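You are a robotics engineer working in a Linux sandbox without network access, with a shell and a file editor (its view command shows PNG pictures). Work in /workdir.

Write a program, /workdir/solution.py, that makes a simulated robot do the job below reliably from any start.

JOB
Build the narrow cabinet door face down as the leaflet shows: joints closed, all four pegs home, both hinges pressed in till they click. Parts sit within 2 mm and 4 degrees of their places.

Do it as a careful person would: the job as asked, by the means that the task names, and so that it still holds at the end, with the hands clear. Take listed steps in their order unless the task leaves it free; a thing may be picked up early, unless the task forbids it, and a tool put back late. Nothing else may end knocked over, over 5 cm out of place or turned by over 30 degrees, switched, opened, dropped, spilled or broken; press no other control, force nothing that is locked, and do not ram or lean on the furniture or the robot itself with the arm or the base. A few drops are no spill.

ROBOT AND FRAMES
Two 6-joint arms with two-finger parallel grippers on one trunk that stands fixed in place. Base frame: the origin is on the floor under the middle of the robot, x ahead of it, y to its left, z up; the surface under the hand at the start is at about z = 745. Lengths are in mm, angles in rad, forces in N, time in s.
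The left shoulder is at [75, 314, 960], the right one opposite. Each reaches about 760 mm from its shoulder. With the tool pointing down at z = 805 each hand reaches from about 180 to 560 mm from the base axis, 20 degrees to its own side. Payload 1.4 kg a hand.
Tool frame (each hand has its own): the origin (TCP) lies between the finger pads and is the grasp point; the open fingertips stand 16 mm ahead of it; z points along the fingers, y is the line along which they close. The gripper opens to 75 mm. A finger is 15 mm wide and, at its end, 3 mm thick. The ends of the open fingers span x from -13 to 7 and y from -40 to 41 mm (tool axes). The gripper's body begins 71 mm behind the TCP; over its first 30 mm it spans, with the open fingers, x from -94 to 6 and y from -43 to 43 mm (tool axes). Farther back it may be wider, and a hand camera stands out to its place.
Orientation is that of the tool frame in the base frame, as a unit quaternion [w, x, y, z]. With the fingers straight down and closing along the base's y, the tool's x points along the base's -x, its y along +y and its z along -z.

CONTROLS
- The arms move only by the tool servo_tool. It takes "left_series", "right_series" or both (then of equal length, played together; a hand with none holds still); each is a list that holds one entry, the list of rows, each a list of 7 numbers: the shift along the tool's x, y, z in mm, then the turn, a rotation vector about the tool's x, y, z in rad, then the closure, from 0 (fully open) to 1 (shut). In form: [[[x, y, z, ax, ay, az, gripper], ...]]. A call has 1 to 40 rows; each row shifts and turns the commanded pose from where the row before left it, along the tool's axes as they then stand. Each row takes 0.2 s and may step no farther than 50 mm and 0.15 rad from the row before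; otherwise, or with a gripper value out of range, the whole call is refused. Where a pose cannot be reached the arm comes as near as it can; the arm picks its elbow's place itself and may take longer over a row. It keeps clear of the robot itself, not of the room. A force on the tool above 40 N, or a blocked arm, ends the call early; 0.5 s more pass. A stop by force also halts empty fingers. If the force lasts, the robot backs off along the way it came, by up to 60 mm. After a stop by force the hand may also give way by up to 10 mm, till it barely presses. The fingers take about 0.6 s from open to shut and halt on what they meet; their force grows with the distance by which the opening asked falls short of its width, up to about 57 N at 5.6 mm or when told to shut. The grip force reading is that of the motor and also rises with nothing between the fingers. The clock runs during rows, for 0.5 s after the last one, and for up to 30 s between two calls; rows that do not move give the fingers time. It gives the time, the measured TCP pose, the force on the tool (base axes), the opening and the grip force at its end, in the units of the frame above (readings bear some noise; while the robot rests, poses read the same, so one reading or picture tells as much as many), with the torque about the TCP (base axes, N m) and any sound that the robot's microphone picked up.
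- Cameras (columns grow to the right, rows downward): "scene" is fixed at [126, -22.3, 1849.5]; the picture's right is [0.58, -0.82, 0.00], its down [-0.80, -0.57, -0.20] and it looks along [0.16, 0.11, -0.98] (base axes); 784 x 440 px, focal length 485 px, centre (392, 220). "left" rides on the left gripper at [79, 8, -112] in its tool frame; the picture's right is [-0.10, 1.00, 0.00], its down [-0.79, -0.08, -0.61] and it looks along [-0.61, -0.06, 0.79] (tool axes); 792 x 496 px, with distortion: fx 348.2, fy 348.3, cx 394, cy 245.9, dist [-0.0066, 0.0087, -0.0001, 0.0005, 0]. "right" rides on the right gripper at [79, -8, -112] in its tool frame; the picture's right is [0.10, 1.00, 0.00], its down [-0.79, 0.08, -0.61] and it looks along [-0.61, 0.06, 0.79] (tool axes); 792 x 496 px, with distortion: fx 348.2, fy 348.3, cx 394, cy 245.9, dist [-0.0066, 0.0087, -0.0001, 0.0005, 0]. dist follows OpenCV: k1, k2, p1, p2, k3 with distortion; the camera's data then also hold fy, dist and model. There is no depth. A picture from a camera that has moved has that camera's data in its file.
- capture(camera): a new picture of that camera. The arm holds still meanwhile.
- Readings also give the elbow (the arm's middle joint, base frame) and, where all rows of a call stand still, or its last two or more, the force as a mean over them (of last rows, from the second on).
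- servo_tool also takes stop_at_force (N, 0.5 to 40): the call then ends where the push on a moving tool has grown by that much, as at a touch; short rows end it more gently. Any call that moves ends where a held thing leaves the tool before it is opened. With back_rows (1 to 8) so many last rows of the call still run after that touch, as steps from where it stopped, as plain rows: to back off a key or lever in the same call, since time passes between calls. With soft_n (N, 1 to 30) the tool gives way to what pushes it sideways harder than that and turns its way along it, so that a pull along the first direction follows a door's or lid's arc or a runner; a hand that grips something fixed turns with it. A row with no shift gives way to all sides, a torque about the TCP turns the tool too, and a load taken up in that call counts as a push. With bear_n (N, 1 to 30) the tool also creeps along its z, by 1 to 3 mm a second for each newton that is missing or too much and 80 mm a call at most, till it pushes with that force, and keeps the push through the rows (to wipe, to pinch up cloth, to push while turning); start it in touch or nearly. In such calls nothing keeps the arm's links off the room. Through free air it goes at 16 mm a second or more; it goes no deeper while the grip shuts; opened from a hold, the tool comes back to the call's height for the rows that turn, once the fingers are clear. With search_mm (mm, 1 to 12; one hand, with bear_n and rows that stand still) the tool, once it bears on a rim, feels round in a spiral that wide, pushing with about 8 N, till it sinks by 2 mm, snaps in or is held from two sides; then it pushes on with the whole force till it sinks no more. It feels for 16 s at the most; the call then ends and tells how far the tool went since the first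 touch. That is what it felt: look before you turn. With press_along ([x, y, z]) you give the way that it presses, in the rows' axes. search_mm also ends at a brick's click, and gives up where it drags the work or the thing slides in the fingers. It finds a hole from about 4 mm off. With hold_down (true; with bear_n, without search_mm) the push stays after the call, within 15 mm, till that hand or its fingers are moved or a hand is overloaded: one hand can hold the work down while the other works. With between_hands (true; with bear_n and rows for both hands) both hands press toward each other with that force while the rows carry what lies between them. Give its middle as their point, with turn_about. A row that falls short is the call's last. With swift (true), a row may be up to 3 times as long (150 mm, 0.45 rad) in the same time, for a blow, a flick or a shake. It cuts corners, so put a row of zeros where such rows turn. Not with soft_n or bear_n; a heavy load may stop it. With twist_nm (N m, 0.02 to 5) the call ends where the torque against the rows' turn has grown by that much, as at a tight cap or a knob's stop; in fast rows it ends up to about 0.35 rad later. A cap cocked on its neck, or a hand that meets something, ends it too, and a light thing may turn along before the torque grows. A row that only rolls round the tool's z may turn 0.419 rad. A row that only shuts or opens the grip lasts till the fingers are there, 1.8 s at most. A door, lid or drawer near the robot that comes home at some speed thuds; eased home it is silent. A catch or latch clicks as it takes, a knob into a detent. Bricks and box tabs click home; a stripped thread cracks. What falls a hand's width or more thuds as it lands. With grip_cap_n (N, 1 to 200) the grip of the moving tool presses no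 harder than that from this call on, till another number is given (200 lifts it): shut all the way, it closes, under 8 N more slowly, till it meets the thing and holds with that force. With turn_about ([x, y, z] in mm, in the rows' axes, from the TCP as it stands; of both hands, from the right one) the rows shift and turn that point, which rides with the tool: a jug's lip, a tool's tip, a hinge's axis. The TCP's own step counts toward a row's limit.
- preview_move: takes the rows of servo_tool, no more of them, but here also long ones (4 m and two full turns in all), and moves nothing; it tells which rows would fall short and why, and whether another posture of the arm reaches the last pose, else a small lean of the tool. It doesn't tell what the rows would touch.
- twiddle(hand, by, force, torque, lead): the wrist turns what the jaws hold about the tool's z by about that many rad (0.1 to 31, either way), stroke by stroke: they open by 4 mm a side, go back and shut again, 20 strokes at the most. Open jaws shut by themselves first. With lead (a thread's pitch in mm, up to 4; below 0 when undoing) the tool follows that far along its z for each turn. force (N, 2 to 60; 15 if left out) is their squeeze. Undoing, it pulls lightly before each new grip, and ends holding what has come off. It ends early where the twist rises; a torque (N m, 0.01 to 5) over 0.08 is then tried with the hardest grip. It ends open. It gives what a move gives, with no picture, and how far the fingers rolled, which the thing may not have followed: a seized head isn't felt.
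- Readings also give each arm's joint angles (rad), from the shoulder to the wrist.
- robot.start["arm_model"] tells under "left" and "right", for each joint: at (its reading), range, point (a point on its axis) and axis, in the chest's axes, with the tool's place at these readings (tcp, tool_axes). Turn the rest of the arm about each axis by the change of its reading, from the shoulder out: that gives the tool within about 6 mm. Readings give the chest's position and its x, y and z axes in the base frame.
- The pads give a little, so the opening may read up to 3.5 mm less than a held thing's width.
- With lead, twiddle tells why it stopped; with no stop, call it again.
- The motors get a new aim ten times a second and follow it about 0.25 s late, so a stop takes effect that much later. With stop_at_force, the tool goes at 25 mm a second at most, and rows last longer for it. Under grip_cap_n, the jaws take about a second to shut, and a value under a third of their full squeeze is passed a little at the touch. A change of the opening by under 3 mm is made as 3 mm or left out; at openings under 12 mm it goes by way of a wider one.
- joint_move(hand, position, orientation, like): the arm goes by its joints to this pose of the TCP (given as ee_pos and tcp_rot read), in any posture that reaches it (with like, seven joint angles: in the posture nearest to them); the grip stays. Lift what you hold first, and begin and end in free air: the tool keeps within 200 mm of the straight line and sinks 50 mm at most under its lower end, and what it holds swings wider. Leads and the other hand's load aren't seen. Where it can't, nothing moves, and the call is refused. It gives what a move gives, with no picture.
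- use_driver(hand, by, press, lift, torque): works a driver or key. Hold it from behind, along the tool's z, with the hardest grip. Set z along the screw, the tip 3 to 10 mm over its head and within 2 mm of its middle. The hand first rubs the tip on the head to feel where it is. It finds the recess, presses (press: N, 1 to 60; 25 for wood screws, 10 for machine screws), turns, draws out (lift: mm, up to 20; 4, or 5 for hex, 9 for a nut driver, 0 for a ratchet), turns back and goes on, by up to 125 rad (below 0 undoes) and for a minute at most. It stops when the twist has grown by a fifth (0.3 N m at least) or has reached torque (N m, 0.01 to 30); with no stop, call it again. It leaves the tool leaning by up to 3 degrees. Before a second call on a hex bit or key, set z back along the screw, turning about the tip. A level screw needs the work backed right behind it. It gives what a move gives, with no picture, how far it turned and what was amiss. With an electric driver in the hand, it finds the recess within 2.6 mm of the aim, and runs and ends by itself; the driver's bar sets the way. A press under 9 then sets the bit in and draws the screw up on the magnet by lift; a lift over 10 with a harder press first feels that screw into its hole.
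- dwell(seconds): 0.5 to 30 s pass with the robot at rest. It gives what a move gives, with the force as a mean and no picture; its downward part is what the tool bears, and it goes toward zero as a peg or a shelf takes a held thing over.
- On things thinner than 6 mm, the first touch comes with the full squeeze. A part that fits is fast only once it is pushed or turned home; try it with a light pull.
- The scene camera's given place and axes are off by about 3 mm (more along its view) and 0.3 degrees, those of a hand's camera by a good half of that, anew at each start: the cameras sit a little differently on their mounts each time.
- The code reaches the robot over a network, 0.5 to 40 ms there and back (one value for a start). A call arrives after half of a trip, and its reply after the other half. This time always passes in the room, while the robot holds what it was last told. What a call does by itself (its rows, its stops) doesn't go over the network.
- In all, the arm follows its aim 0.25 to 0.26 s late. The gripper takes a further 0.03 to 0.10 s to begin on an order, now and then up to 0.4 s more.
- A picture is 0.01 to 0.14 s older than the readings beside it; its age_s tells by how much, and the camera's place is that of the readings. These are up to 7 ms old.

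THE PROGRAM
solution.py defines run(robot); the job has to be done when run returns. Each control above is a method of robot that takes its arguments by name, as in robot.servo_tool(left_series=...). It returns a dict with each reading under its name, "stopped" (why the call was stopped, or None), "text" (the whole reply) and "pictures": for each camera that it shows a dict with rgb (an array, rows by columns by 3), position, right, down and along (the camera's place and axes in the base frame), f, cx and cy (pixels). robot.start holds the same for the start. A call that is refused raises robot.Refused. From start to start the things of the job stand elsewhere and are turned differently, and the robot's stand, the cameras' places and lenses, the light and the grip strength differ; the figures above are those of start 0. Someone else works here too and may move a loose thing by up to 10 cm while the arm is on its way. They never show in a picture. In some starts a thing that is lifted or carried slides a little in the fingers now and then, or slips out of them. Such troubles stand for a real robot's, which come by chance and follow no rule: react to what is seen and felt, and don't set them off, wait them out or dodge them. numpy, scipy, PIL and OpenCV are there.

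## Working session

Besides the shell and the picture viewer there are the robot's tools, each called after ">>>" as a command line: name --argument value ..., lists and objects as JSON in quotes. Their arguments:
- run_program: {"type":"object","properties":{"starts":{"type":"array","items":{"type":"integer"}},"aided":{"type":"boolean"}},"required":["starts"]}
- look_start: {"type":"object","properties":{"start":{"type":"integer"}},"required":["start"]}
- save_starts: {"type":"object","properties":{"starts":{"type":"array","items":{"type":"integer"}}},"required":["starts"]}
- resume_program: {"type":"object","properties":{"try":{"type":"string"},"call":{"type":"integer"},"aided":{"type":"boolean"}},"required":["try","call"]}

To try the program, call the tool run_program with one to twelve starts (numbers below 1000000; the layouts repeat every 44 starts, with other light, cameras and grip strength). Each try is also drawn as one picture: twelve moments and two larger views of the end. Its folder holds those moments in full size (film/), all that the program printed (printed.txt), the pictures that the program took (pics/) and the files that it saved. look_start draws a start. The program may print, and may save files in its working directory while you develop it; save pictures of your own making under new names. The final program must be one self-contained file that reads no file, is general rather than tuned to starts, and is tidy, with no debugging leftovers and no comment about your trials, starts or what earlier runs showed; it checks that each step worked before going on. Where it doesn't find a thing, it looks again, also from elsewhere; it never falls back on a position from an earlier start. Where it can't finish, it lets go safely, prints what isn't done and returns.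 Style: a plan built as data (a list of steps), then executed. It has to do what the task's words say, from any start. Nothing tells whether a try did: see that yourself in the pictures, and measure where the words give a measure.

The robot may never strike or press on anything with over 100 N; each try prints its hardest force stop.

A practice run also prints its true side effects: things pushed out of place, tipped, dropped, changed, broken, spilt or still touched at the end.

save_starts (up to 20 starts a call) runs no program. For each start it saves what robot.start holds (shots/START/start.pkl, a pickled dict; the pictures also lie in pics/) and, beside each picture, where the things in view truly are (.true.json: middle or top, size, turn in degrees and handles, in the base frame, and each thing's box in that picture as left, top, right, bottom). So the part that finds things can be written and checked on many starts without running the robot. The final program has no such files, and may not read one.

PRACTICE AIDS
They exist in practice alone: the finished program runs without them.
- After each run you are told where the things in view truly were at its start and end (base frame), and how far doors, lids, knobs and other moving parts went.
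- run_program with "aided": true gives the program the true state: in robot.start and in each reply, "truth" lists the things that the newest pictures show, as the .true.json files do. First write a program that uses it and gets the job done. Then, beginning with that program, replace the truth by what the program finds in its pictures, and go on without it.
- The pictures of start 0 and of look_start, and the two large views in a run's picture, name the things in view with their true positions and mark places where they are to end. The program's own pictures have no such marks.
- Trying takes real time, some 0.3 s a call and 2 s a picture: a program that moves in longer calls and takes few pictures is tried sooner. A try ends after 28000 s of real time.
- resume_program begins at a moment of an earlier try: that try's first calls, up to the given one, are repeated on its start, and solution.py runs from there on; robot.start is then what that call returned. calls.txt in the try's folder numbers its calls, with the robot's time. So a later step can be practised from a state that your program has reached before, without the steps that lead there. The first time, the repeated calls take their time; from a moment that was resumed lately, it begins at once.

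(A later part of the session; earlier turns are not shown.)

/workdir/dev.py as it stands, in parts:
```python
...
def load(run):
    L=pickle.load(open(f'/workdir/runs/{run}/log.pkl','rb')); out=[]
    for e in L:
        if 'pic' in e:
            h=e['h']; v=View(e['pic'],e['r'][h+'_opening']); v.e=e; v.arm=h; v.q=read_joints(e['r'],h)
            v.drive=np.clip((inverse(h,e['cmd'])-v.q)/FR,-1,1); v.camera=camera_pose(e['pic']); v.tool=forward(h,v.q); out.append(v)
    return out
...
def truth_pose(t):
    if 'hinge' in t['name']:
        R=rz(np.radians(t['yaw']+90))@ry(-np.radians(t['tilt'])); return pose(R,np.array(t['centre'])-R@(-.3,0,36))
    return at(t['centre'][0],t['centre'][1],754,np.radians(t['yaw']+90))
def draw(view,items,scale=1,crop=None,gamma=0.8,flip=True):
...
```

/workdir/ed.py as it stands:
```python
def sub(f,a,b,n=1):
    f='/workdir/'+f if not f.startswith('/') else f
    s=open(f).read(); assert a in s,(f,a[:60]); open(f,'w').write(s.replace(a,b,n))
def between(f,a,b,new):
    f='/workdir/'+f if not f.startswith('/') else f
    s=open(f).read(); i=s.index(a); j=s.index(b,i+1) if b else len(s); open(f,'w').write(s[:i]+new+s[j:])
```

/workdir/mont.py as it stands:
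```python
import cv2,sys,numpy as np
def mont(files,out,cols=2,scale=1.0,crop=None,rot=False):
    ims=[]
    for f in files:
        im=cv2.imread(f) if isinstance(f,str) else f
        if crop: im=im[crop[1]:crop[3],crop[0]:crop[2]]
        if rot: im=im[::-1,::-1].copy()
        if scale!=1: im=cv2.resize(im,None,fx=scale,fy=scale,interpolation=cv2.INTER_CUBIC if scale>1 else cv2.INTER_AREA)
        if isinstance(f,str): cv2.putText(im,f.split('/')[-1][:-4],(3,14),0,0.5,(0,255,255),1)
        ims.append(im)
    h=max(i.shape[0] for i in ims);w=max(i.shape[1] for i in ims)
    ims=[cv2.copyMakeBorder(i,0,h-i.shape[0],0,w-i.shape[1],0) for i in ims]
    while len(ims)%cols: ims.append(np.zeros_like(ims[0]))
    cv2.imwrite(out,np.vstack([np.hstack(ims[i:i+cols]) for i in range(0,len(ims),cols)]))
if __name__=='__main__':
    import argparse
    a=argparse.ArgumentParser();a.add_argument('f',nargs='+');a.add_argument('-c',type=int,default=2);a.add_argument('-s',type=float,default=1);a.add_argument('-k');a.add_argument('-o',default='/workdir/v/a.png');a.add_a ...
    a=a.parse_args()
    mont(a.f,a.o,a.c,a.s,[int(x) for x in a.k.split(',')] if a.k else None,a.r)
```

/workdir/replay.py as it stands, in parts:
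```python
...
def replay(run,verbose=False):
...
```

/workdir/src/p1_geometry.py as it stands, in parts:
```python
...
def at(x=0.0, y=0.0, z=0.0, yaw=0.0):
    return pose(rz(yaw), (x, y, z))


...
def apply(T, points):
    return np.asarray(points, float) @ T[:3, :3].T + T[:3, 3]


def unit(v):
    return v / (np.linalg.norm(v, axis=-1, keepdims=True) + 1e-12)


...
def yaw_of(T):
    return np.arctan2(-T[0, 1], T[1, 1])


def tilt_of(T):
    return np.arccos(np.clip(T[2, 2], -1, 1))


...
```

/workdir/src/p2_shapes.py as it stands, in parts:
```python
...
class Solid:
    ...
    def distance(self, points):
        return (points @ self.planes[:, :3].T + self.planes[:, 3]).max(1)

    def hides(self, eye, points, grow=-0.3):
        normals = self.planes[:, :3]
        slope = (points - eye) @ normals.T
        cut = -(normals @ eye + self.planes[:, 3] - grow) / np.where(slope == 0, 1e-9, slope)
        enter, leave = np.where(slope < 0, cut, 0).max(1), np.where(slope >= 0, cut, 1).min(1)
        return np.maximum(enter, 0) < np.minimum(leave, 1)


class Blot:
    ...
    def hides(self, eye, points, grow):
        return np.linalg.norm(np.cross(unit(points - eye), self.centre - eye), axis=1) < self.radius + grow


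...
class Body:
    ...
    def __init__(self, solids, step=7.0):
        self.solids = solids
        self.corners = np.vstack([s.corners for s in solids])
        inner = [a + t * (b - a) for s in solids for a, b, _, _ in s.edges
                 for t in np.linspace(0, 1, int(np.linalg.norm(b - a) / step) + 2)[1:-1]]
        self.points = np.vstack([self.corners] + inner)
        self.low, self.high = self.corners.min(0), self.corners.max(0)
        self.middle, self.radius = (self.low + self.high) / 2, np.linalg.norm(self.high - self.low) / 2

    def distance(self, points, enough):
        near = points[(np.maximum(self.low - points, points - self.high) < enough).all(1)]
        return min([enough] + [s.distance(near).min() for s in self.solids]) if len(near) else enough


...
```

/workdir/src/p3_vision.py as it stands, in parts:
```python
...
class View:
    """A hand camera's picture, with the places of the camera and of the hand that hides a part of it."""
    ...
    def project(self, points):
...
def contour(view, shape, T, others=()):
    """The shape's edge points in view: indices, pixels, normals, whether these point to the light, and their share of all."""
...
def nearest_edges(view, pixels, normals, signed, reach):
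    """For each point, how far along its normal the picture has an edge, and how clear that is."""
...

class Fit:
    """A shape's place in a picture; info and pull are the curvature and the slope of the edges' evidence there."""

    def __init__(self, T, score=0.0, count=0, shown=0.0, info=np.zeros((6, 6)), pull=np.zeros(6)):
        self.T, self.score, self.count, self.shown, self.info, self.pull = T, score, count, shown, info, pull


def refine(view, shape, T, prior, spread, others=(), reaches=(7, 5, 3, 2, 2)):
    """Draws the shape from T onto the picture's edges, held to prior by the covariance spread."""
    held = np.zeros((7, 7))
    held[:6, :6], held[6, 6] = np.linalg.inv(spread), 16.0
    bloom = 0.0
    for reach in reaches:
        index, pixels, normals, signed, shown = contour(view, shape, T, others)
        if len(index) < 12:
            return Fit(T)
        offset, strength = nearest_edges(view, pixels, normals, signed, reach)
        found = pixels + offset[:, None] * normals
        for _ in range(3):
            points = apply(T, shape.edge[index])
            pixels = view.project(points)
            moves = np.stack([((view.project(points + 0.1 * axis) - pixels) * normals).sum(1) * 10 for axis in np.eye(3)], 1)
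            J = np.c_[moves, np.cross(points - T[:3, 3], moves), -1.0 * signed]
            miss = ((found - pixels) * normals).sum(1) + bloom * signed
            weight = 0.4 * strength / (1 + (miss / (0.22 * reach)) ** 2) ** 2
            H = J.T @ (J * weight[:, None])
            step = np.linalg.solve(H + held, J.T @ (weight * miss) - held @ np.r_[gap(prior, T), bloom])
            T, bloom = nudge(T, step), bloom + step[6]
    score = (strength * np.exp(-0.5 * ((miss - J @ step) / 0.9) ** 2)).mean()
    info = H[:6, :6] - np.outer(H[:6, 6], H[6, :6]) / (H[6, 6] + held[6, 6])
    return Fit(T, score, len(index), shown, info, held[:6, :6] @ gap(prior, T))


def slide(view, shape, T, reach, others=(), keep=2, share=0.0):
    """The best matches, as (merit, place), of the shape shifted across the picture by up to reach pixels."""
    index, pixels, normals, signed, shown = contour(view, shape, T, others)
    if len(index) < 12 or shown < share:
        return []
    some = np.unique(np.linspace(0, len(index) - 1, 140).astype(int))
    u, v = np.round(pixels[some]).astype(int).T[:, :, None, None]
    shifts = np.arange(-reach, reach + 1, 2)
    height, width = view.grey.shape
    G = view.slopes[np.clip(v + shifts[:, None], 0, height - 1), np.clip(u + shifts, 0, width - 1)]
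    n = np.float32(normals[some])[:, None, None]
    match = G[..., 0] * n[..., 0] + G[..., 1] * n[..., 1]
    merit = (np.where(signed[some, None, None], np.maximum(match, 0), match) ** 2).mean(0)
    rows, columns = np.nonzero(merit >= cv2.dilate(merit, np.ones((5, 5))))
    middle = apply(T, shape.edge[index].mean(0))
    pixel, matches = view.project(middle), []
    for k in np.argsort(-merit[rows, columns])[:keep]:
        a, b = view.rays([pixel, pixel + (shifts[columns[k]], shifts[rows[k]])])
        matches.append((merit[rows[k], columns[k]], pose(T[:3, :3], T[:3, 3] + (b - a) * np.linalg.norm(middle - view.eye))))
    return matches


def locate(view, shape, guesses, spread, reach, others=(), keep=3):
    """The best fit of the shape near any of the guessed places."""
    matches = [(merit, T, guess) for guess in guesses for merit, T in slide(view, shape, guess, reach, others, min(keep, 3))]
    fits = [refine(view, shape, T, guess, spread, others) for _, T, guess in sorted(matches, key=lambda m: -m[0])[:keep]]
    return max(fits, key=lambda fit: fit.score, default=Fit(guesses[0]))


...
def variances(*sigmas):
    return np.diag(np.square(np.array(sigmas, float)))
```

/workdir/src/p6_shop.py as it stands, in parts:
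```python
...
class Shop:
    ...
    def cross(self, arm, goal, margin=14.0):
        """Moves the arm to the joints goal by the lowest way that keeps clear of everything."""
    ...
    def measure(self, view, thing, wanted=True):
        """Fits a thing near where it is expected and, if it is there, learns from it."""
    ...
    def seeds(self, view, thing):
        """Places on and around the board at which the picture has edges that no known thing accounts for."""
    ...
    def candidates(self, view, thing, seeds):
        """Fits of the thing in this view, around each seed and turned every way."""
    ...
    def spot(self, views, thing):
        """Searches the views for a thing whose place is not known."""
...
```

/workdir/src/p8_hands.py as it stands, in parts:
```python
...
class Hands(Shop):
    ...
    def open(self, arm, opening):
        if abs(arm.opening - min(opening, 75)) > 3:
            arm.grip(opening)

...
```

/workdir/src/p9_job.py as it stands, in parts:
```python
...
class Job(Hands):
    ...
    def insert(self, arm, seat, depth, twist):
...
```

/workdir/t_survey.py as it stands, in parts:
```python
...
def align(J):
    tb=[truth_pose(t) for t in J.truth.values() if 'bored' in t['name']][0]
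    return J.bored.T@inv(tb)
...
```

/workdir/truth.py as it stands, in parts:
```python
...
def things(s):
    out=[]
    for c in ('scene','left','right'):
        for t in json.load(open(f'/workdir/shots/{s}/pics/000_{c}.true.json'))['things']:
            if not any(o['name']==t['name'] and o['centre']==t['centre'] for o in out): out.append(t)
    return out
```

View /workdir/v/a.png

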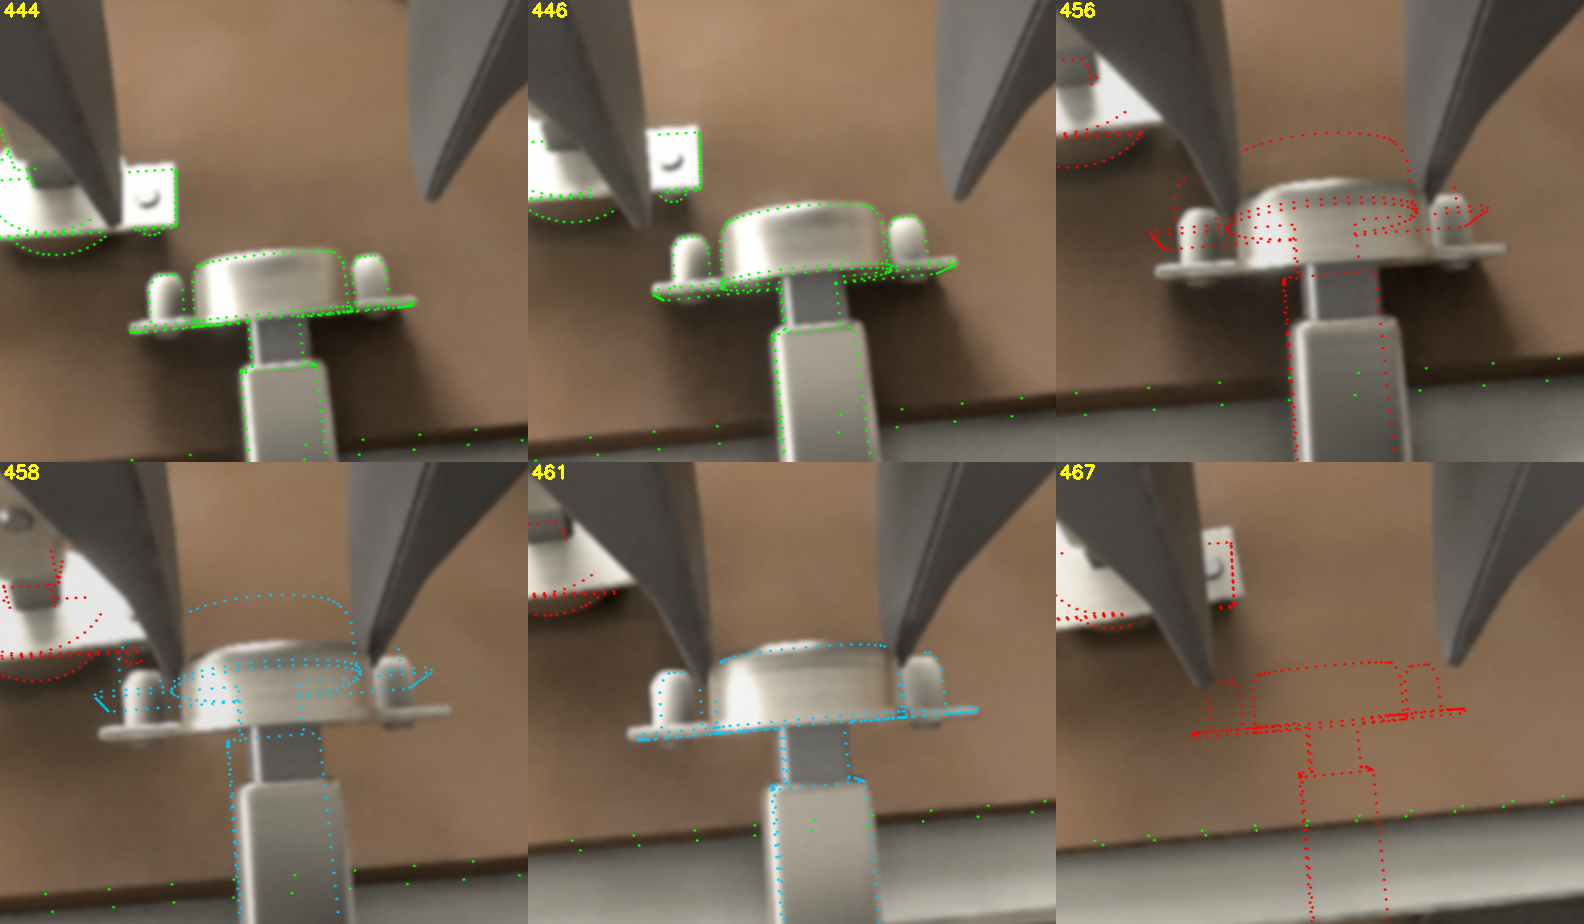

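```bash
cd /workdir; cat > /tmp/t3.py <<EOF
import sys; sys.path.insert(0,'/workdir')
from show import *
from dev import truth_pose
np.set_printoptions(precision=2,suppress=True,linewidth=200)
L=pickle.load(open('/workdir/runs/024_start0/log.pkl','rb'))
for s in L['shots']:
    print(s['n'],[(t['centre'],t['yaw'],t['tilt']) for t in s['truth'] if 'hinge' in t['name']],'tip',apply(s['tool'],FINGERTIP))
    for n,T,sc,h in s['things']:
        if n=='hinge' and tilt_of(T)>1: print('    est',T[:3,3],apply(T,(-.3,0,36)),tilt_of(T)/DEG,yaw_of(T)/DEG,T[2,1]/DEG)
        if n=='bench': print('    bench',T[:3,3])
for n,name,r in L['log']:
    if 444<n<458: print(n,r['left_ee_pos'],r['left_ft_force'],r['left_opening'],r['stopped'])
EOF
python3 /tmp/t3.py; rm -f v/a.png; python3 show.py 024_start0 446 461 -s 4 -k 300,50,500,250 -c 2
```

```text
444 [([290.0, 304.0, 790.0], -90.0, 0), ([223.0, 250.0, 760.0], -89.0, 117)] tip [263.26 250.07 809.46]
    est [268.83 250.41 776.75] [237.07 250.07 759.79] 117.62676760732002 -0.15813014637814915 -1.4427543333729116
    bench [513.89  44.24 753.91]
446 [([290.0, 304.0, 790.0], -90.0, 0), ([223.0, 250.0, 760.0], -89.0, 117)] tip [262.39 251.45 794.1 ]
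    est [268.71 250.33 777.09] [236.94 249.98 760.18] 117.54433128813695 -0.17341818416221122 -1.5404944295286642
    bench [513.93  44.22 753.91]
456 [([291.0, 303.0, 790.0], -83.0, 0), ([215.0, 249.0, 757.0], -90.0, 122)] tip [263.24 248.49 772.76]
    est [268.72 250.34 777.08] [236.94 249.99 760.16] 117.54579417727035 -0.17446455703046126 -1.5413873004898226
    bench [513.94  44.22 753.91]
458 [([291.0, 303.0, 790.0], -83.0, 0), ([212.0, 249.0, 780.0], -90.0, 122)] tip [260.64 248.93 795.73]
    est [266.14 250.78 800.03] [234.3  250.44 783.23] 117.32999562111065 -0.1684552988826188 -1.4873298747138082
    bench [513.95  44.23 753.91]
461 [([291.0, 303.0, 790.0], -83.0, 0), ([208.0, 248.0, 779.0], -90.0, 109)] tip [258.5  247.46 787.41]
    est [257.09 246.9  789.27] [223.44 246.76 776.47] 110.34353518176016 0.006219884172996057 -0.6027831433600688
    bench [513.95  44.22 753.91]
467 [([291.0, 303.0, 790.0], -83.0, 0), ([-85.0, 532.0, 16.0], -22.0, 95)] tip [258.6  252.96 807.7 ]
    est [266.23 251.16 775.01] [231.53 251.25 765.4 ] 105.00140573359246 -0.14941422771065113 0.02999538071731876
    bench [513.95  44.22 753.91]
445 [247.0, 255.5, 808.8] [-0.5, -0.5, 0.6] 56.8 None
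447 [251.9, 255.2, 789.4] [-0.2, -1.0, 3.8] 56.8 None
448 [248.6, 254.7, 785.6] [-0.9, 0.3, 2.2] 56.8 None
449 [252.6, 252.9, 790.2] [1.4, -0.6, -0.4] 56.8 None
450 [252.2, 257.3, 790.0] [-2.0, -1.9, 12.4] 56.6 None
451 [253.4, 256.9, 790.0] [-1.8, -1.0, 11.7] 56.6 None
452 [256.1, 256.7, 789.9] [-2.0, -1.8, 14.9] 56.6 None
453 [243.1, 253.2, 782.4] [-0.5, -1.0, 5.5] 56.7 None
454 [247.3, 252.1, 787.0] [0.7, 0.8, -0.8] 56.8 None
455 [247.4, 252.2, 787.1] [1.9, 0.1, -0.1] 33.0 None
457 [245.2, 252.6, 810.6] [0.5, 0.7, -2.4] 33.0 None
```

View /workdir/v/a.png

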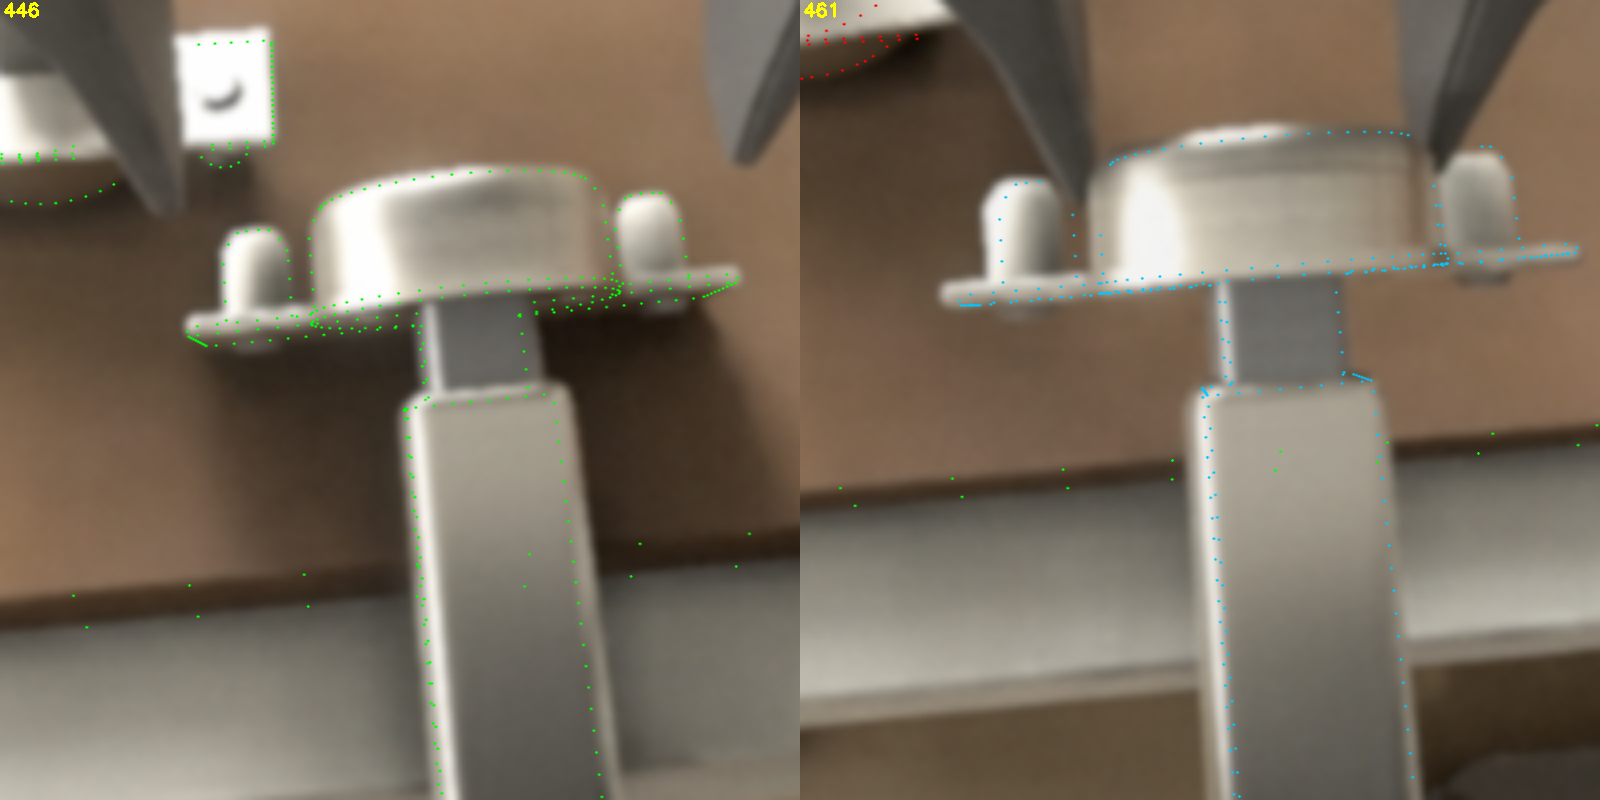

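```bash
cd /workdir; cat replay.py t_survey.py mont.py
```

```text
"""perception-only replay of a logged run"""
import sys,pickle,time,glob
sys.path.insert(0,'/workdir/src')
from p9_job import *
from dev import truth_pose,draw,mont
np.set_printoptions(precision=2,suppress=True,linewidth=200)
class Fake:
    def __init__(s,start): s.start=start
def replay(run,verbose=False):
    L=pickle.load(open(f'/workdir/runs/{run}/log.pkl','rb'))
    J=Job(Fake(L['start'])); it=iter(L['shots']); J.all=[]; J.truth={}
    def picture(arm):
        s=next(it); assert s['arm']==arm.hand
        J.chart.travelled(arm.hand,np.linalg.norm(s['q']-arm.q)); arm.q=s['q']
        v=View(s['pic'],s['opening']); v.arm,v.q,v.effort,v.seen,v.load=s['arm'],s['q'],np.array([s['drive'],np.zeros(6)]),{},[]
        v.truth=s['truth']; J.chart.aim(v); J.all.append(v)
        for t in s['truth'] or []: J.truth[(t['name'],tuple(t['centre']))]=t
        return v
    J.picture=picture; J.travel=lambda arm,q:None
    J.look_at=lambda point,distance,*wanted,arms=None,**k: J.look(arms[0],*wanted)
    for h in ('right','left'): J.calibrate(h)
    return J
def err(J,thing):
    key={'bored stile':'bored','plain stile':'plain','panel':'panel','rail':'rail','hinge':'hinge','peg':'peg','bench':'bored'}[thing.name]
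    c=[truth_pose(t) for t in J.truth.values() if key in t['name']]
    if not c: return None
    T=min(c,key=lambda T:np.linalg.norm(T[:3,3]-thing.T[:3,3])); g=gap(T,thing.T)
    if key in('rail','panel'): g=min([gap(T@at(yaw=a),thing.T) for a in(0,np.pi)],key=lambda g:np.linalg.norm(g[3:]))
    g[3:]/=DEG; return g
if __name__=='__main__':
    for run in sys.argv[1:]:
        J=replay(run)
        print(run,'bored',err(J,J.bored),'bench',err(J,J.bench))
        print('   ',' '.join('%s%s/%s'%(v.arm[0],*[('%.2f'%v.seen[t].score if t in v.seen else '-') for t in (J.bored,J.bench)]) for v in J.all))
from replay import *
def align(J):
    tb=[truth_pose(t) for t in J.truth.values() if 'bored' in t['name']][0]
    return J.bored.T@inv(tb)
def err2(J,thing):
    A=align(J); key=thing.name.split()[0]
    c=[A@truth_pose(t) for t in J.truth.values() if key in t['name']]
    if not c: return None
    T=min(c,key=lambda T:np.linalg.norm(apply(T,thing.shape.middle)-apply(thing.T,thing.shape.middle)))
    g=gap(T,thing.T)
    if key in('rail','panel'): g=min([gap(T@at(yaw=a),thing.T) for a in(0,np.pi)],key=lambda g:np.linalg.norm(g[3:]))
    g[3:]/=DEG; return g
if __name__=='__main__':
  for run in sys.argv[1:]:
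    J=replay(run); print(run)
    for th in J.things[1:7]:
        t=time.process_time(); ok=J.spot(J.views,th)
        sc=[v.seen[th].score for v in J.views if th in v.seen]
        print('  %-12s'%th.name,ok,np.round(sc,2),err2(J,th) if ok else '', '%.1fs'%(time.process_time()-t))
import cv2,sys,numpy as np
def mont(files,out,cols=2,scale=1.0,crop=None,rot=False):
    ims=[]
    for f in files:
        im=cv2.imread(f) if isinstance(f,str) else f
        if crop: im=im[crop[1]:crop[3],crop[0]:crop[2]]
        if rot: im=im[::-1,::-1].copy()
        if scale!=1: im=cv2.resize(im,None,fx=scale,fy=scale,interpolation=cv2.INTER_CUBIC if scale>1 else cv2.INTER_AREA)
        if isinstance(f,str): cv2.putText(im,f.split('/')[-1][:-4],(3,14),0,0.5,(0,255,255),1)
        ims.append(im)
    h=max(i.shape[0] for i in ims);w=max(i.shape[1] for i in ims)
    ims=[cv2.copyMakeBorder(i,0,h-i.shape[0],0,w-i.shape[1],0) for i in ims]
    while len(ims)%cols: ims.append(np.zeros_like(ims[0]))
    cv2.imwrite(out,np.vstack([np.hstack(ims[i:i+cols]) for i in range(0,len(ims),cols)]))
if __name__=='__main__':
    import argparse
    a=argparse.ArgumentParser();a.add_argument('f',nargs='+');a.add_argument('-c',type=int,default=2);a.add_argument('-s',type=float,default=1);a.add_argument('-k');a.add_argument('-o',default='/workdir/v/a.png');a.add_argument('-r',action='store_true')
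    a=a.parse_args()
    mont(a.f,a.o,a.c,a.s,[int(x) for x in a.k.split(',')] if a.k else None,a.r)
```

```bash
cd /workdir; cat > mk_hinge.py <<'EOF'
"""caches replayed surveys"""
from t_survey import *
import devrun
out={}
for run in ['011_start0']+[r.split('/')[-1] for r in sorted(glob.glob('runs/012_*'))]:
    J=replay(run); A=align(J)
    for v in J.all: J.chart.aim(v)
    out[run]=dict(A=A,truth=list(J.truth.values()),bench=J.bench.T,views=[(v.camera,v.tool) for v in J.all])
    print(run,flush=True)
pickle.dump(out,open('/tmp/surv.pkl','wb'))
EOF
time python3 mk_hinge.py; cat > t_hinge.py <<'EOF'
from replay import *
D=pickle.load(open('/tmp/surv.pkl','rb'))
SH={'bored':BORED_STILE,'plain':PLAIN_STILE,'panel':PANEL,'rail':RAIL,'hinge':HINGE}
def cases():
    for run,d in D.items():
        L=pickle.load(open(f'/workdir/runs/{run}/log.pkl','rb'))
        items=[(sh,d['A']@truth_pose(t),t) for t in d['truth'] for k,sh in SH.items() if k in t['name']]
        for s,(cam,tool) in zip(L['shots'],d['views']):
            v=None
            for sh,T,t in items:
                if sh is not HINGE: continue
                if v is None: v=View(s['pic'],s['opening']); v.camera,v.tool=cam,tool
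                scr=[(T2,s2.solids) for s2,T2,_ in items if T2 is not T]+[(np.eye(4),SHELF.solids),(d['bench'],LEAFLET.solids)]
                if contour(v,HINGE,T,scr)[4]>.8 and np.linalg.norm(T[:3,3]-v.eye)<420: yield run,v,T,t,scr
if __name__=='__main__':
    ims=[];sc=[]
    for run,v,T,t,scr in cases():
        f=locate(v,HINGE,[T],variances(4,4,3,.05,.05,.05),10,scr); sc.append(f.score)
        u=v.project(apply(f.T,(0,0,30))); r=int(60*350/np.linalg.norm(T[:3,3]-v.eye))
        im=draw(v,[(HINGE,f.T,(0,255,0))],130/r,(u[0]-r,u[1]-r,u[0]+r,u[1]+r)); im=cv2.resize(im,(260,260))
        cv2.putText(im,'%s %.2f'%(run[9:],f.score),(3,14),0,.5,(0,255,255)); ims.append(im)
    print(len(sc),np.percentile(sc,[0,10,50,90]))
    o=np.argsort(sc); mont([ims[i] for i in o[np.linspace(0,len(o)-1,24).astype(int)]],'v/a.png',6)
EOF
rm -f v/a.png; python3 t_hinge.py
```

```text
011_start0
012_start12
012_start13
012_start20
012_start25
012_start3
012_start30
012_start36
012_start40
012_start43
012_start9
59 [0.41 0.47 0.56 0.67]
real	0m31.718s
user	0m30.965s
sys	0m1.999s
```

View /workdir/v/a.png

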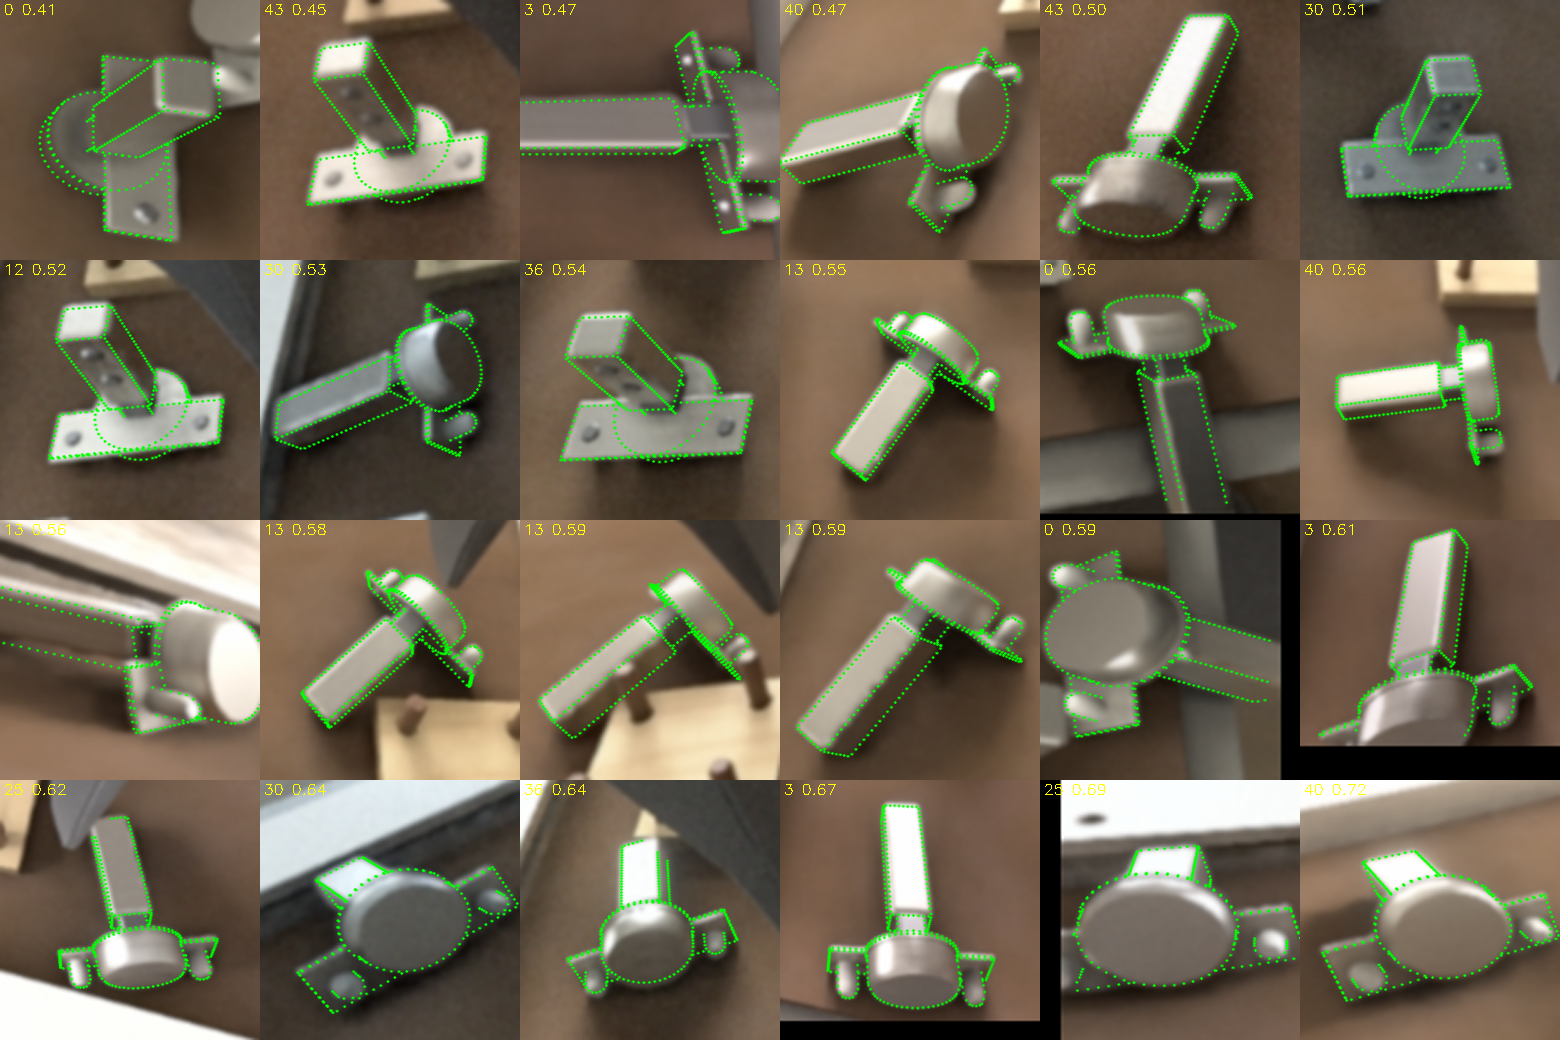

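```bash
cd /workdir; cat > /tmp/t4.py <<'EOF'
import sys; sys.path.insert(0,'/workdir')
from t_hinge import *
from collections import defaultdict
S=defaultdict(list)
for run,v,T,t,scr in cases():
    f=locate(v,HINGE,[T],variances(4,4,3,.05,.05,.05),10,scr); T=f.T
    idx,pix,nor,sg,_=contour(v,HINGE,T,scr); off,st=nearest_edges(v,pix,nor,sg,2)
    eye=apply(inv(T),v.eye); E=HINGE.edge[idx]; tw=unit(eye-E); a=(HINGE.face_a[idx]*tw).sum(1); b=(HINGE.face_b[idx]*tw).sum(1)
    outl=(a>0)!=(b>0); n=HINGE.face_a[idx]+HINGE.face_b[idx]; out=unit(np.cross(tw,HINGE.tangent[idx])); out*=np.sign((out*n).sum(1))[:,None]
    beyond=E+0.8*out-100*tw
    ext=~np.any([s.hides(eye,beyond,0) for s in HINGE.solids],0)
    sgn=np.sign(((v.project(apply(T,E+.2*out))-pix)*nor).sum(1)); mm=np.linalg.norm(eye-E,axis=1)/350
    own=np.argmin([abs(s.distance(E)) for s in HINGE.solids],0)
    for k in range(len(idx)):
        c=('ext' if ext[k] else 'int') if outl[k] else 'crease'
        S[c,own[k]].append((st[k]*np.exp(-.5*(off[k]/.9)**2),off[k]*sgn[k],off[k]*sgn[k]*mm[k],st[k],*out[k]))
for k in sorted(S):
    a=np.array(S[k]); g=a[:,3]>.5; print(k,len(a),'score %.2f'%a[:,0].mean(),'out px %.2f mm %.2f'%(np.median(a[g,1]),np.median(a[g,2])),
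      *['%s%s:%.2f'%('+-'[s<0],'xyz'[i],np.median(a[m,2])) for i in range(3) for s in (1,-1) for m in [g&(a[:,4+i]*s>.75)] if m.sum()>25 and k[0]=='ext'])
EOF
python3 /tmp/t4.py
```

```text
('crease', np.int64(1)) 1462 score 0.49 out px -0.03 mm -0.03
('crease', np.int64(2)) 1397 score 0.64 out px 0.14 mm 0.14
('crease', np.int64(5)) 189 score 0.54 out px 0.09 mm 0.08
('crease', np.int64(6)) 2020 score 0.58 out px 0.09 mm 0.09
('ext', np.int64(0)) 1385 score 0.54 out px 0.34 mm 0.33 +x:-0.65 -x:-0.17 +y:0.17 -y:0.22 -z:0.50
('ext', np.int64(1)) 878 score 0.65 out px 0.08 mm 0.08 +x:0.31 +y:0.11 -y:0.41 +z:0.04
('ext', np.int64(2)) 2370 score 0.63 out px 0.00 mm 0.00 +x:0.09 -x:0.07 +y:-0.08 -y:-0.03 +z:0.06 -z:-0.07
('ext', np.int64(3)) 437 score 0.66 out px 0.24 mm 0.24 +y:0.09 -y:0.23 -z:0.43
('ext', np.int64(4)) 393 score 0.66 out px 0.24 mm 0.24 +y:0.26 -y:0.01 -z:0.24
('ext', np.int64(5)) 153 score 0.36 out px 0.49 mm 0.48 +y:0.31 -y:0.32
('ext', np.int64(6)) 3254 score 0.54 out px 0.13 mm 0.13 +x:0.55 -x:-0.19 +y:0.16 -y:0.19 +z:-0.56 -z:0.52
('int', np.int64(0)) 399 score 0.67 out px 0.03 mm 0.03
('int', np.int64(1)) 965 score 0.43 out px -0.46 mm -0.45
('int', np.int64(2)) 253 score 0.56 out px -0.24 mm -0.24
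('int', np.int64(3)) 134 score 0.67 out px -0.05 mm -0.06
('int', np.int64(4)) 161 score 0.68 out px -0.05 mm -0.04
('int', np.int64(5)) 123 score 0.48 out px 0.23 mm 0.22
('int', np.int64(6)) 504 score 0.31 out px 0.35 mm 0.35
```

```bash
cd /workdir; R=($(ls runs | grep -e ^011 -e ^012)); (python3 t_survey.py ${R[@]:0:6} > /tmp/a.txt & python3 t_survey.py ${R[@]:6} > /tmp/b.txt; wait); cat /tmp/a.txt /tmp/b.txt | cut -c1-110
```

```text
011_start0
  plain stile  True [0.75] [ 0.73 -0.41  0.02  0.01 -0.01  0.12] 10.7s
  panel        True [0.96] [ 1.38  0.2  -0.03  0.01 -0.01  0.09] 5.6s
  rail         True [0.81] [-0.09  0.35 -0.01  0.   -0.    0.5 ] 2.5s
  rail         True [0.77] [ 0.57 -0.08  0.01 -0.   -0.   -0.02] 4.7s
  hinge        True [0.55] [ 1.56  0.29  1.33 -0.44  5.98 -0.71] 15.9s
  hinge        True [0.53] [-1.74  1.17  2.12 -0.88  3.61  0.16] 15.8s
012_start12
  plain stile  True [0.93] [-0.33  1.2   1.72  5.36 -0.22 -0.03] 7.5s
  panel        True [0.76] [ 1.12  0.42 -0.02  0.   -0.   -0.06] 11.1s
  rail         True [0.91] [-1.43 -1.35 -0.01 -0.   -0.    0.52] 2.3s
  rail         True [0.84] [-0.96  2.   -2.13  8.83 -1.75  0.49] 2.3s
  hinge        True [0.56] [ 0.56  0.02  0.01  0.   -0.   -0.12] 11.7s
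  hinge        True [0.58] [-1.11  0.84  2.45 -0.07  3.22  0.15] 11.6s
012_start13
  plain stile  True [0.74] [-58.23  -8.09   1.49 -11.36  -0.39   0.18] 13.2s
  panel        True [0.93] [-0.37 -0.75  0.01 -0.   -0.01 -0.03] 2.9s
  rail         True [0.76] [-1.37 -0.08  0.02 -0.01 -0.01  0.17] 2.5s
  rail         True [0.88] [-0.96  0.05  0.03 -0.01  0.   -0.06] 9.1s
  hinge        True [0.6] [ 0.81  4.27 -3.82  2.53 -0.08 -0.3 ] 13.9s
  hinge        True [0.59] [ 3.16 -0.23 -0.48 -0.22 -3.09 -3.37] 13.4s
012_start20
  plain stile  True [0.92] [-3.92  2.    2.61  4.11 -0.27  0.53] 17.6s
  panel        True [0.84] [ 1.41  1.52  2.86 -0.11 -0.62 -0.19] 3.1s
  rail         True [0.83] [ 2.55 -0.93  4.34 -5.42  0.56  0.01] 6.1s
  rail         True [0.7] [ 1.42 -1.65  0.01  0.   -0.    0.25] 10.1s
  hinge        True [0.67] [-3.61 -3.51  4.53  2.18 -0.1  -0.39] 3.7s
  hinge        True [0.71] [-1.9  -0.86  2.73 -1.57 -0.42  0.02] 8.1s
012_start25
  plain stile  True [0.82] [-0.79 -0.52  0.01  0.01 -0.01 -0.06] 13.5s
  panel        True [0.9] [-0.   -0.08  2.17  0.61 -3.38  0.22] 8.0s
  rail         True [0.83] [ 0.15  1.08  5.04  0.66 -3.3   0.05] 2.6s
  rail         True [0.79] [-0.79  0.74  0.07 -0.01  0.   -0.04] 5.7s
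  hinge        True [0.63] [-1.63  0.47 -3.08  0.8   2.71 -1.06] 15.5s
  hinge        True [0.63] [ 0.93 -0.39  1.86  1.6   0.1  -1.33] 14.6s
012_start3
  plain stile  True [0.93] [ 102.16 -365.75    1.95    0.66   -0.41  -89.9 ] 3.3s
  panel        True [0.82] [ 2.39  0.82  0.01 -0.   -0.01 -0.02] 4.9s
  rail         True [0.8] [ 0.9   0.27  0.09 -0.02 -0.    0.11] 10.6s
  rail         True [0.73] [-0.22  0.39  0.09 -0.02  0.    0.02] 10.3s
  hinge        True [0.69] [ 2.38  0.87  1.94 -0.94  9.93  0.24] 6.5s
  hinge        True [0.62] [ 1.05 -0.03  1.34 -1.38 -0.86  0.44] 15.2s
012_start30
  plain stile  True [0.91] [-2.34 -0.45  4.47 -0.47  0.85  0.05] 4.5s
  panel        True [0.86] [ 1.29  0.26  0.04 -0.01 -0.01 -0.08] 2.6s
  rail         True [0.77] [ 0.2   0.19 -0.   -0.01 -0.01 -0.13] 2.3s
  rail         True [0.79] [-2.5   0.74  7.73 -6.5   3.72 -0.38] 6.2s
  hinge        True [0.55] [ 4.03  1.45 -1.49 -0.38  3.11 -0.81] 10.0s
  hinge        True [0.51] [119.79 136.69  -1.43   0.12  -1.47 174.36] 10.1s
012_start36
  plain stile  True [0.85] [-1.83  0.79 -0.02 -0.   -0.01  0.11] 10.5s
  panel        True [0.98] [-0.4   0.13 -0.01  0.   -0.01 -0.06] 2.9s
  rail         True [0.77] [-1.05  0.08 -0.03  0.   -0.01  0.2 ] 2.3s
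  rail         True [0.82] [-2.14 -0.4   4.43 -3.61  0.71  0.21] 5.5s
  hinge        True [0.65] [ 1.46  1.33 -0.33  0.69 -1.76  0.63] 3.0s
  hinge        True [0.57] [-2.23  1.5   2.49 -0.62  3.36 -0.39] 12.3s
012_start40
  plain stile  True [0.83] [-0.38  0.18  0.64  1.4   0.32 -0.19] 10.1s
  panel        True [0.95] [-0.9   0.63  0.04 -0.01 -0.01 -0.19] 2.9s
  rail         True [0.78] [-0.95  0.47  0.   -0.01 -0.    0.15] 2.5s
  rail         True [0.8] [-0.35  0.24  0.1  -0.02 -0.   -0.19] 8.4s
  hinge        True [0.67] [-0.39  0.45 -3.04 -1.08  3.83 -0.88] 6.8s
  hinge        True [0.67] [-0.45  0.25  2.8   1.91 -1.31  0.95] 10.0s
012_start43
  plain stile  True [0.84] [ -6.35  -5.88   0.75 -13.61  -1.36  -0.82] 16.8s
  panel        True [0.96] [ 0.75 -0.2  -0.01  0.   -0.01  0.07] 3.2s
  rail         True [0.85] [ 0.21  0.64 -0.    0.   -0.    0.25] 4.2s
  rail         True [0.71] [ 0.29  0.9   0.02 -0.   -0.    0.  ] 7.8s
  hinge        True [0.63] [197.65 209.76  21.7   87.   -85.25  56.34] 10.4s
  hinge        True [0.51] [ 0.11  1.15 -0.01 -0.   -0.    0.02] 10.5s
012_start9
  plain stile  True [0.71] [ -37.2    -0.18    0.     -0.02   -0.   -179.97] 10.7s
  panel        True [0.89] [ 2.07 -0.94 -0.02  0.   -0.01 -0.04] 3.2s
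  rail         True [0.75] [ 2.22 -1.1   0.02 -0.01 -0.01  0.45] 5.6s
  rail         True [0.74] [ 0.15 -1.12  0.02 -0.01 -0.    0.9 ] 9.0s
  hinge        True [0.67] [-3.12 -1.56  1.21 -0.78  2.02  1.75] 6.3s
  hinge        True [0.61] [-1.42 -2.01  0.32  3.02 -5.31  4.51] 10.6s
```

```bash
cd /workdir; cat > /tmp/t5.py <<'EOF'
import sys; sys.path.insert(0,'/workdir')
from t_survey import *
ims=[]
for run,which in (('012_start3',[1]),('012_start30',[6]),('012_start43',[5]),('012_start9',[1])):
    J=replay(run)
    for k in range(1,max(which)+1):
        th=J.things[k]; J.spot(J.views,th)
        if k in which:
            v=[v for v in J.views if th in v.seen][0]; ims.append(draw(v,[(t.shape,t.T,(0,255,0) if t is th else (255,200,0)) for t in J.things if t.known]))
            print(run,[(t['name'],t['centre'],t['yaw'],t['tilt']) for t in J.truth.values() if th.name in t['name']],th.T[:3,3])
mont(ims,'v/a.png',2)
EOF
rm -f v/a.png; python3 /tmp/t5.py
```

```text
012_start3 [('plain stile', [446.0, 411.0, 763.0], 0.0, 0)] [545.8   45.44 755.96]
012_start30 [('press-in hinge', [240.0, 404.0, 790.0], -90.0, 0), ('press-in hinge', [334.0, 446.0, 766.0], -175.0, 104)] [470.61 543.56 773.63]
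012_start43 [('press-in hinge', [233.0, 377.0, 766.0], 81.0, 105), ('press-in hinge', [320.0, 354.0, 790.0], -90.0, 0)] [516.22 563.76 775.71]
012_start9 [('plain stile', [359.0, 477.0, 763.0], 0.0, 0)] [315.18 477.32 754.  ]
```

View /workdir/v/a.png

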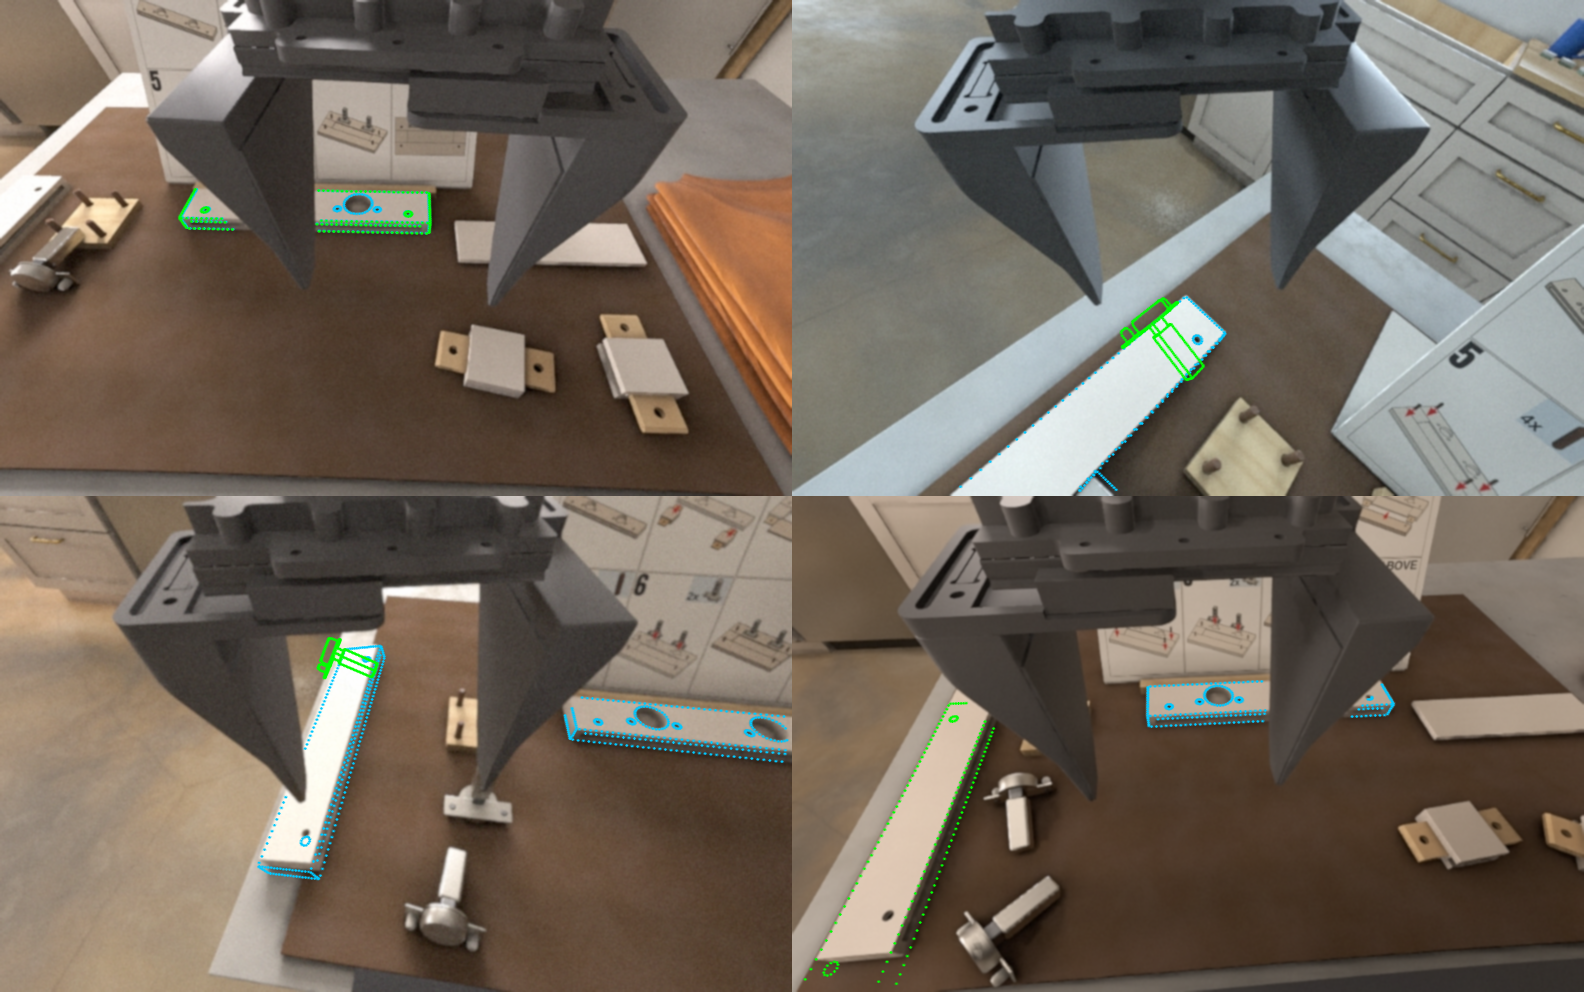

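```bash
cd /workdir; python3 - <<'EOF'
from ed import sub,between
sub('src/p2_shapes.py',"self.points = np.vstack([self.corners] + inner)","self.points = np.vstack([self.corners] + inner + [s.corners.mean(0) for s in solids])")
sub('src/p3_vision.py','''class Fit:
    """A shape's place in a picture; info and pull are the curvature and the slope of the edges' evidence there."""

    def __init__(self, T, score=0.0, count=0, shown=0.0, info=np.zeros((6, 6)), pull=np.zeros(6)):
        self.T, self.score, self.count, self.shown, self.info, self.pull = T, score, count, shown, info, pull
''','''def balance(normals):
    """Weights that give each direction of edge about the same say."""
    weights = 1 / (((normals @ normals.T) ** 16).sum(1) + 0.06 * len(normals))
    return weights / weights.sum()


class Fit:
    """A shape's place in a picture; info and pull are the curvature and the slope of the edges' evidence there.

    The score is the share of its edge points that the picture bears out; merit is the same over the edges' directions.
    """

    def __init__(self, T, score=0.0, merit=0.0, count=0, shown=0.0, info=np.zeros((6, 6)), pull=np.zeros(6)):
        self.T, self.score, self.merit, self.count, self.shown, self.info, self.pull = T, score, merit, count, shown, info, pull
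''')
sub('src/p3_vision.py',"score = (strength * np.exp(-0.5 * ((miss - J @ step) / 0.9) ** 2)).mean()","agreed = strength * np.exp(-0.5 * ((miss - J @ step) / 0.9) ** 2)")
sub('src/p3_vision.py',"return Fit(T, score, len(index)","return Fit(T, agreed.mean(), agreed @ balance(normals), len(index)")
sub('src/p3_vision.py',"merit = (np.where(signed[some, None, None], np.maximum(match, 0), match) ** 2).mean(0)","merit = np.tensordot(balance(normals[some]), np.where(signed[some, None, None], np.maximum(match, 0), match) ** 2, 1)")
EOF
cat > t_margin.py <<'EOF'
from t_survey import *
for run in sys.argv[1:]:
    J=replay(run); A=align(J); out=[]
    for v in J.views: J.chart.aim(v)
    for th in J.things[1:7]:
        key=th.name.split()[0]; t0=time.process_time()
        tr=[A@truth_pose(t) for t in J.truth.values() if key in t['name']]
        tr=[T for T in tr if not any(o.known and o.shape is th.shape and np.linalg.norm(o.T[:3,3]-T[:3,3])<20 for o in J.things)]
        good,bad=[],[]
        for v in J.views:
            for f in J.candidates(v,th,J.seeds(v,th)):
                d=min([np.linalg.norm(apply(f.T,th.shape.corners)-apply(T@at(yaw=a),th.shape.corners),axis=1).max() for T in tr for a in ((0,np.pi) if key in('rail','panel') else (0,))]+[999])
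                (good if d<16 else bad).append((f.merit,f.score,f.shown,d,v,f))
        g=max(good,key=lambda x:x[0],default=(0,0,0,0,0,0)); b=max(bad,key=lambda x:x[0],default=(0,0,0,0))
        out.append('%s %.2f(%.2f %.1f)|%.2f(%.2f %.1f d%d)'%(key[:3],*g[:3],*b[:4]))
        if g[0]: J.chart.put(th,g[5].T,LOOSE); th.known=True; J.measure(g[4],th)
    print(run[9:],' '.join(out),flush=True)
EOF
R=($(ls runs | grep -e ^011 -e ^012)); time (python3 t_margin.py ${R[@]:0:6} > /tmp/a.txt & python3 t_margin.py ${R[@]:6} > /tmp/b.txt; wait); cat /tmp/a.txt /tmp/b.txt
```

```text
Still running in the background as job /tmp/bash_jobs.1000/745f3c070e1e (pid 5322).
```

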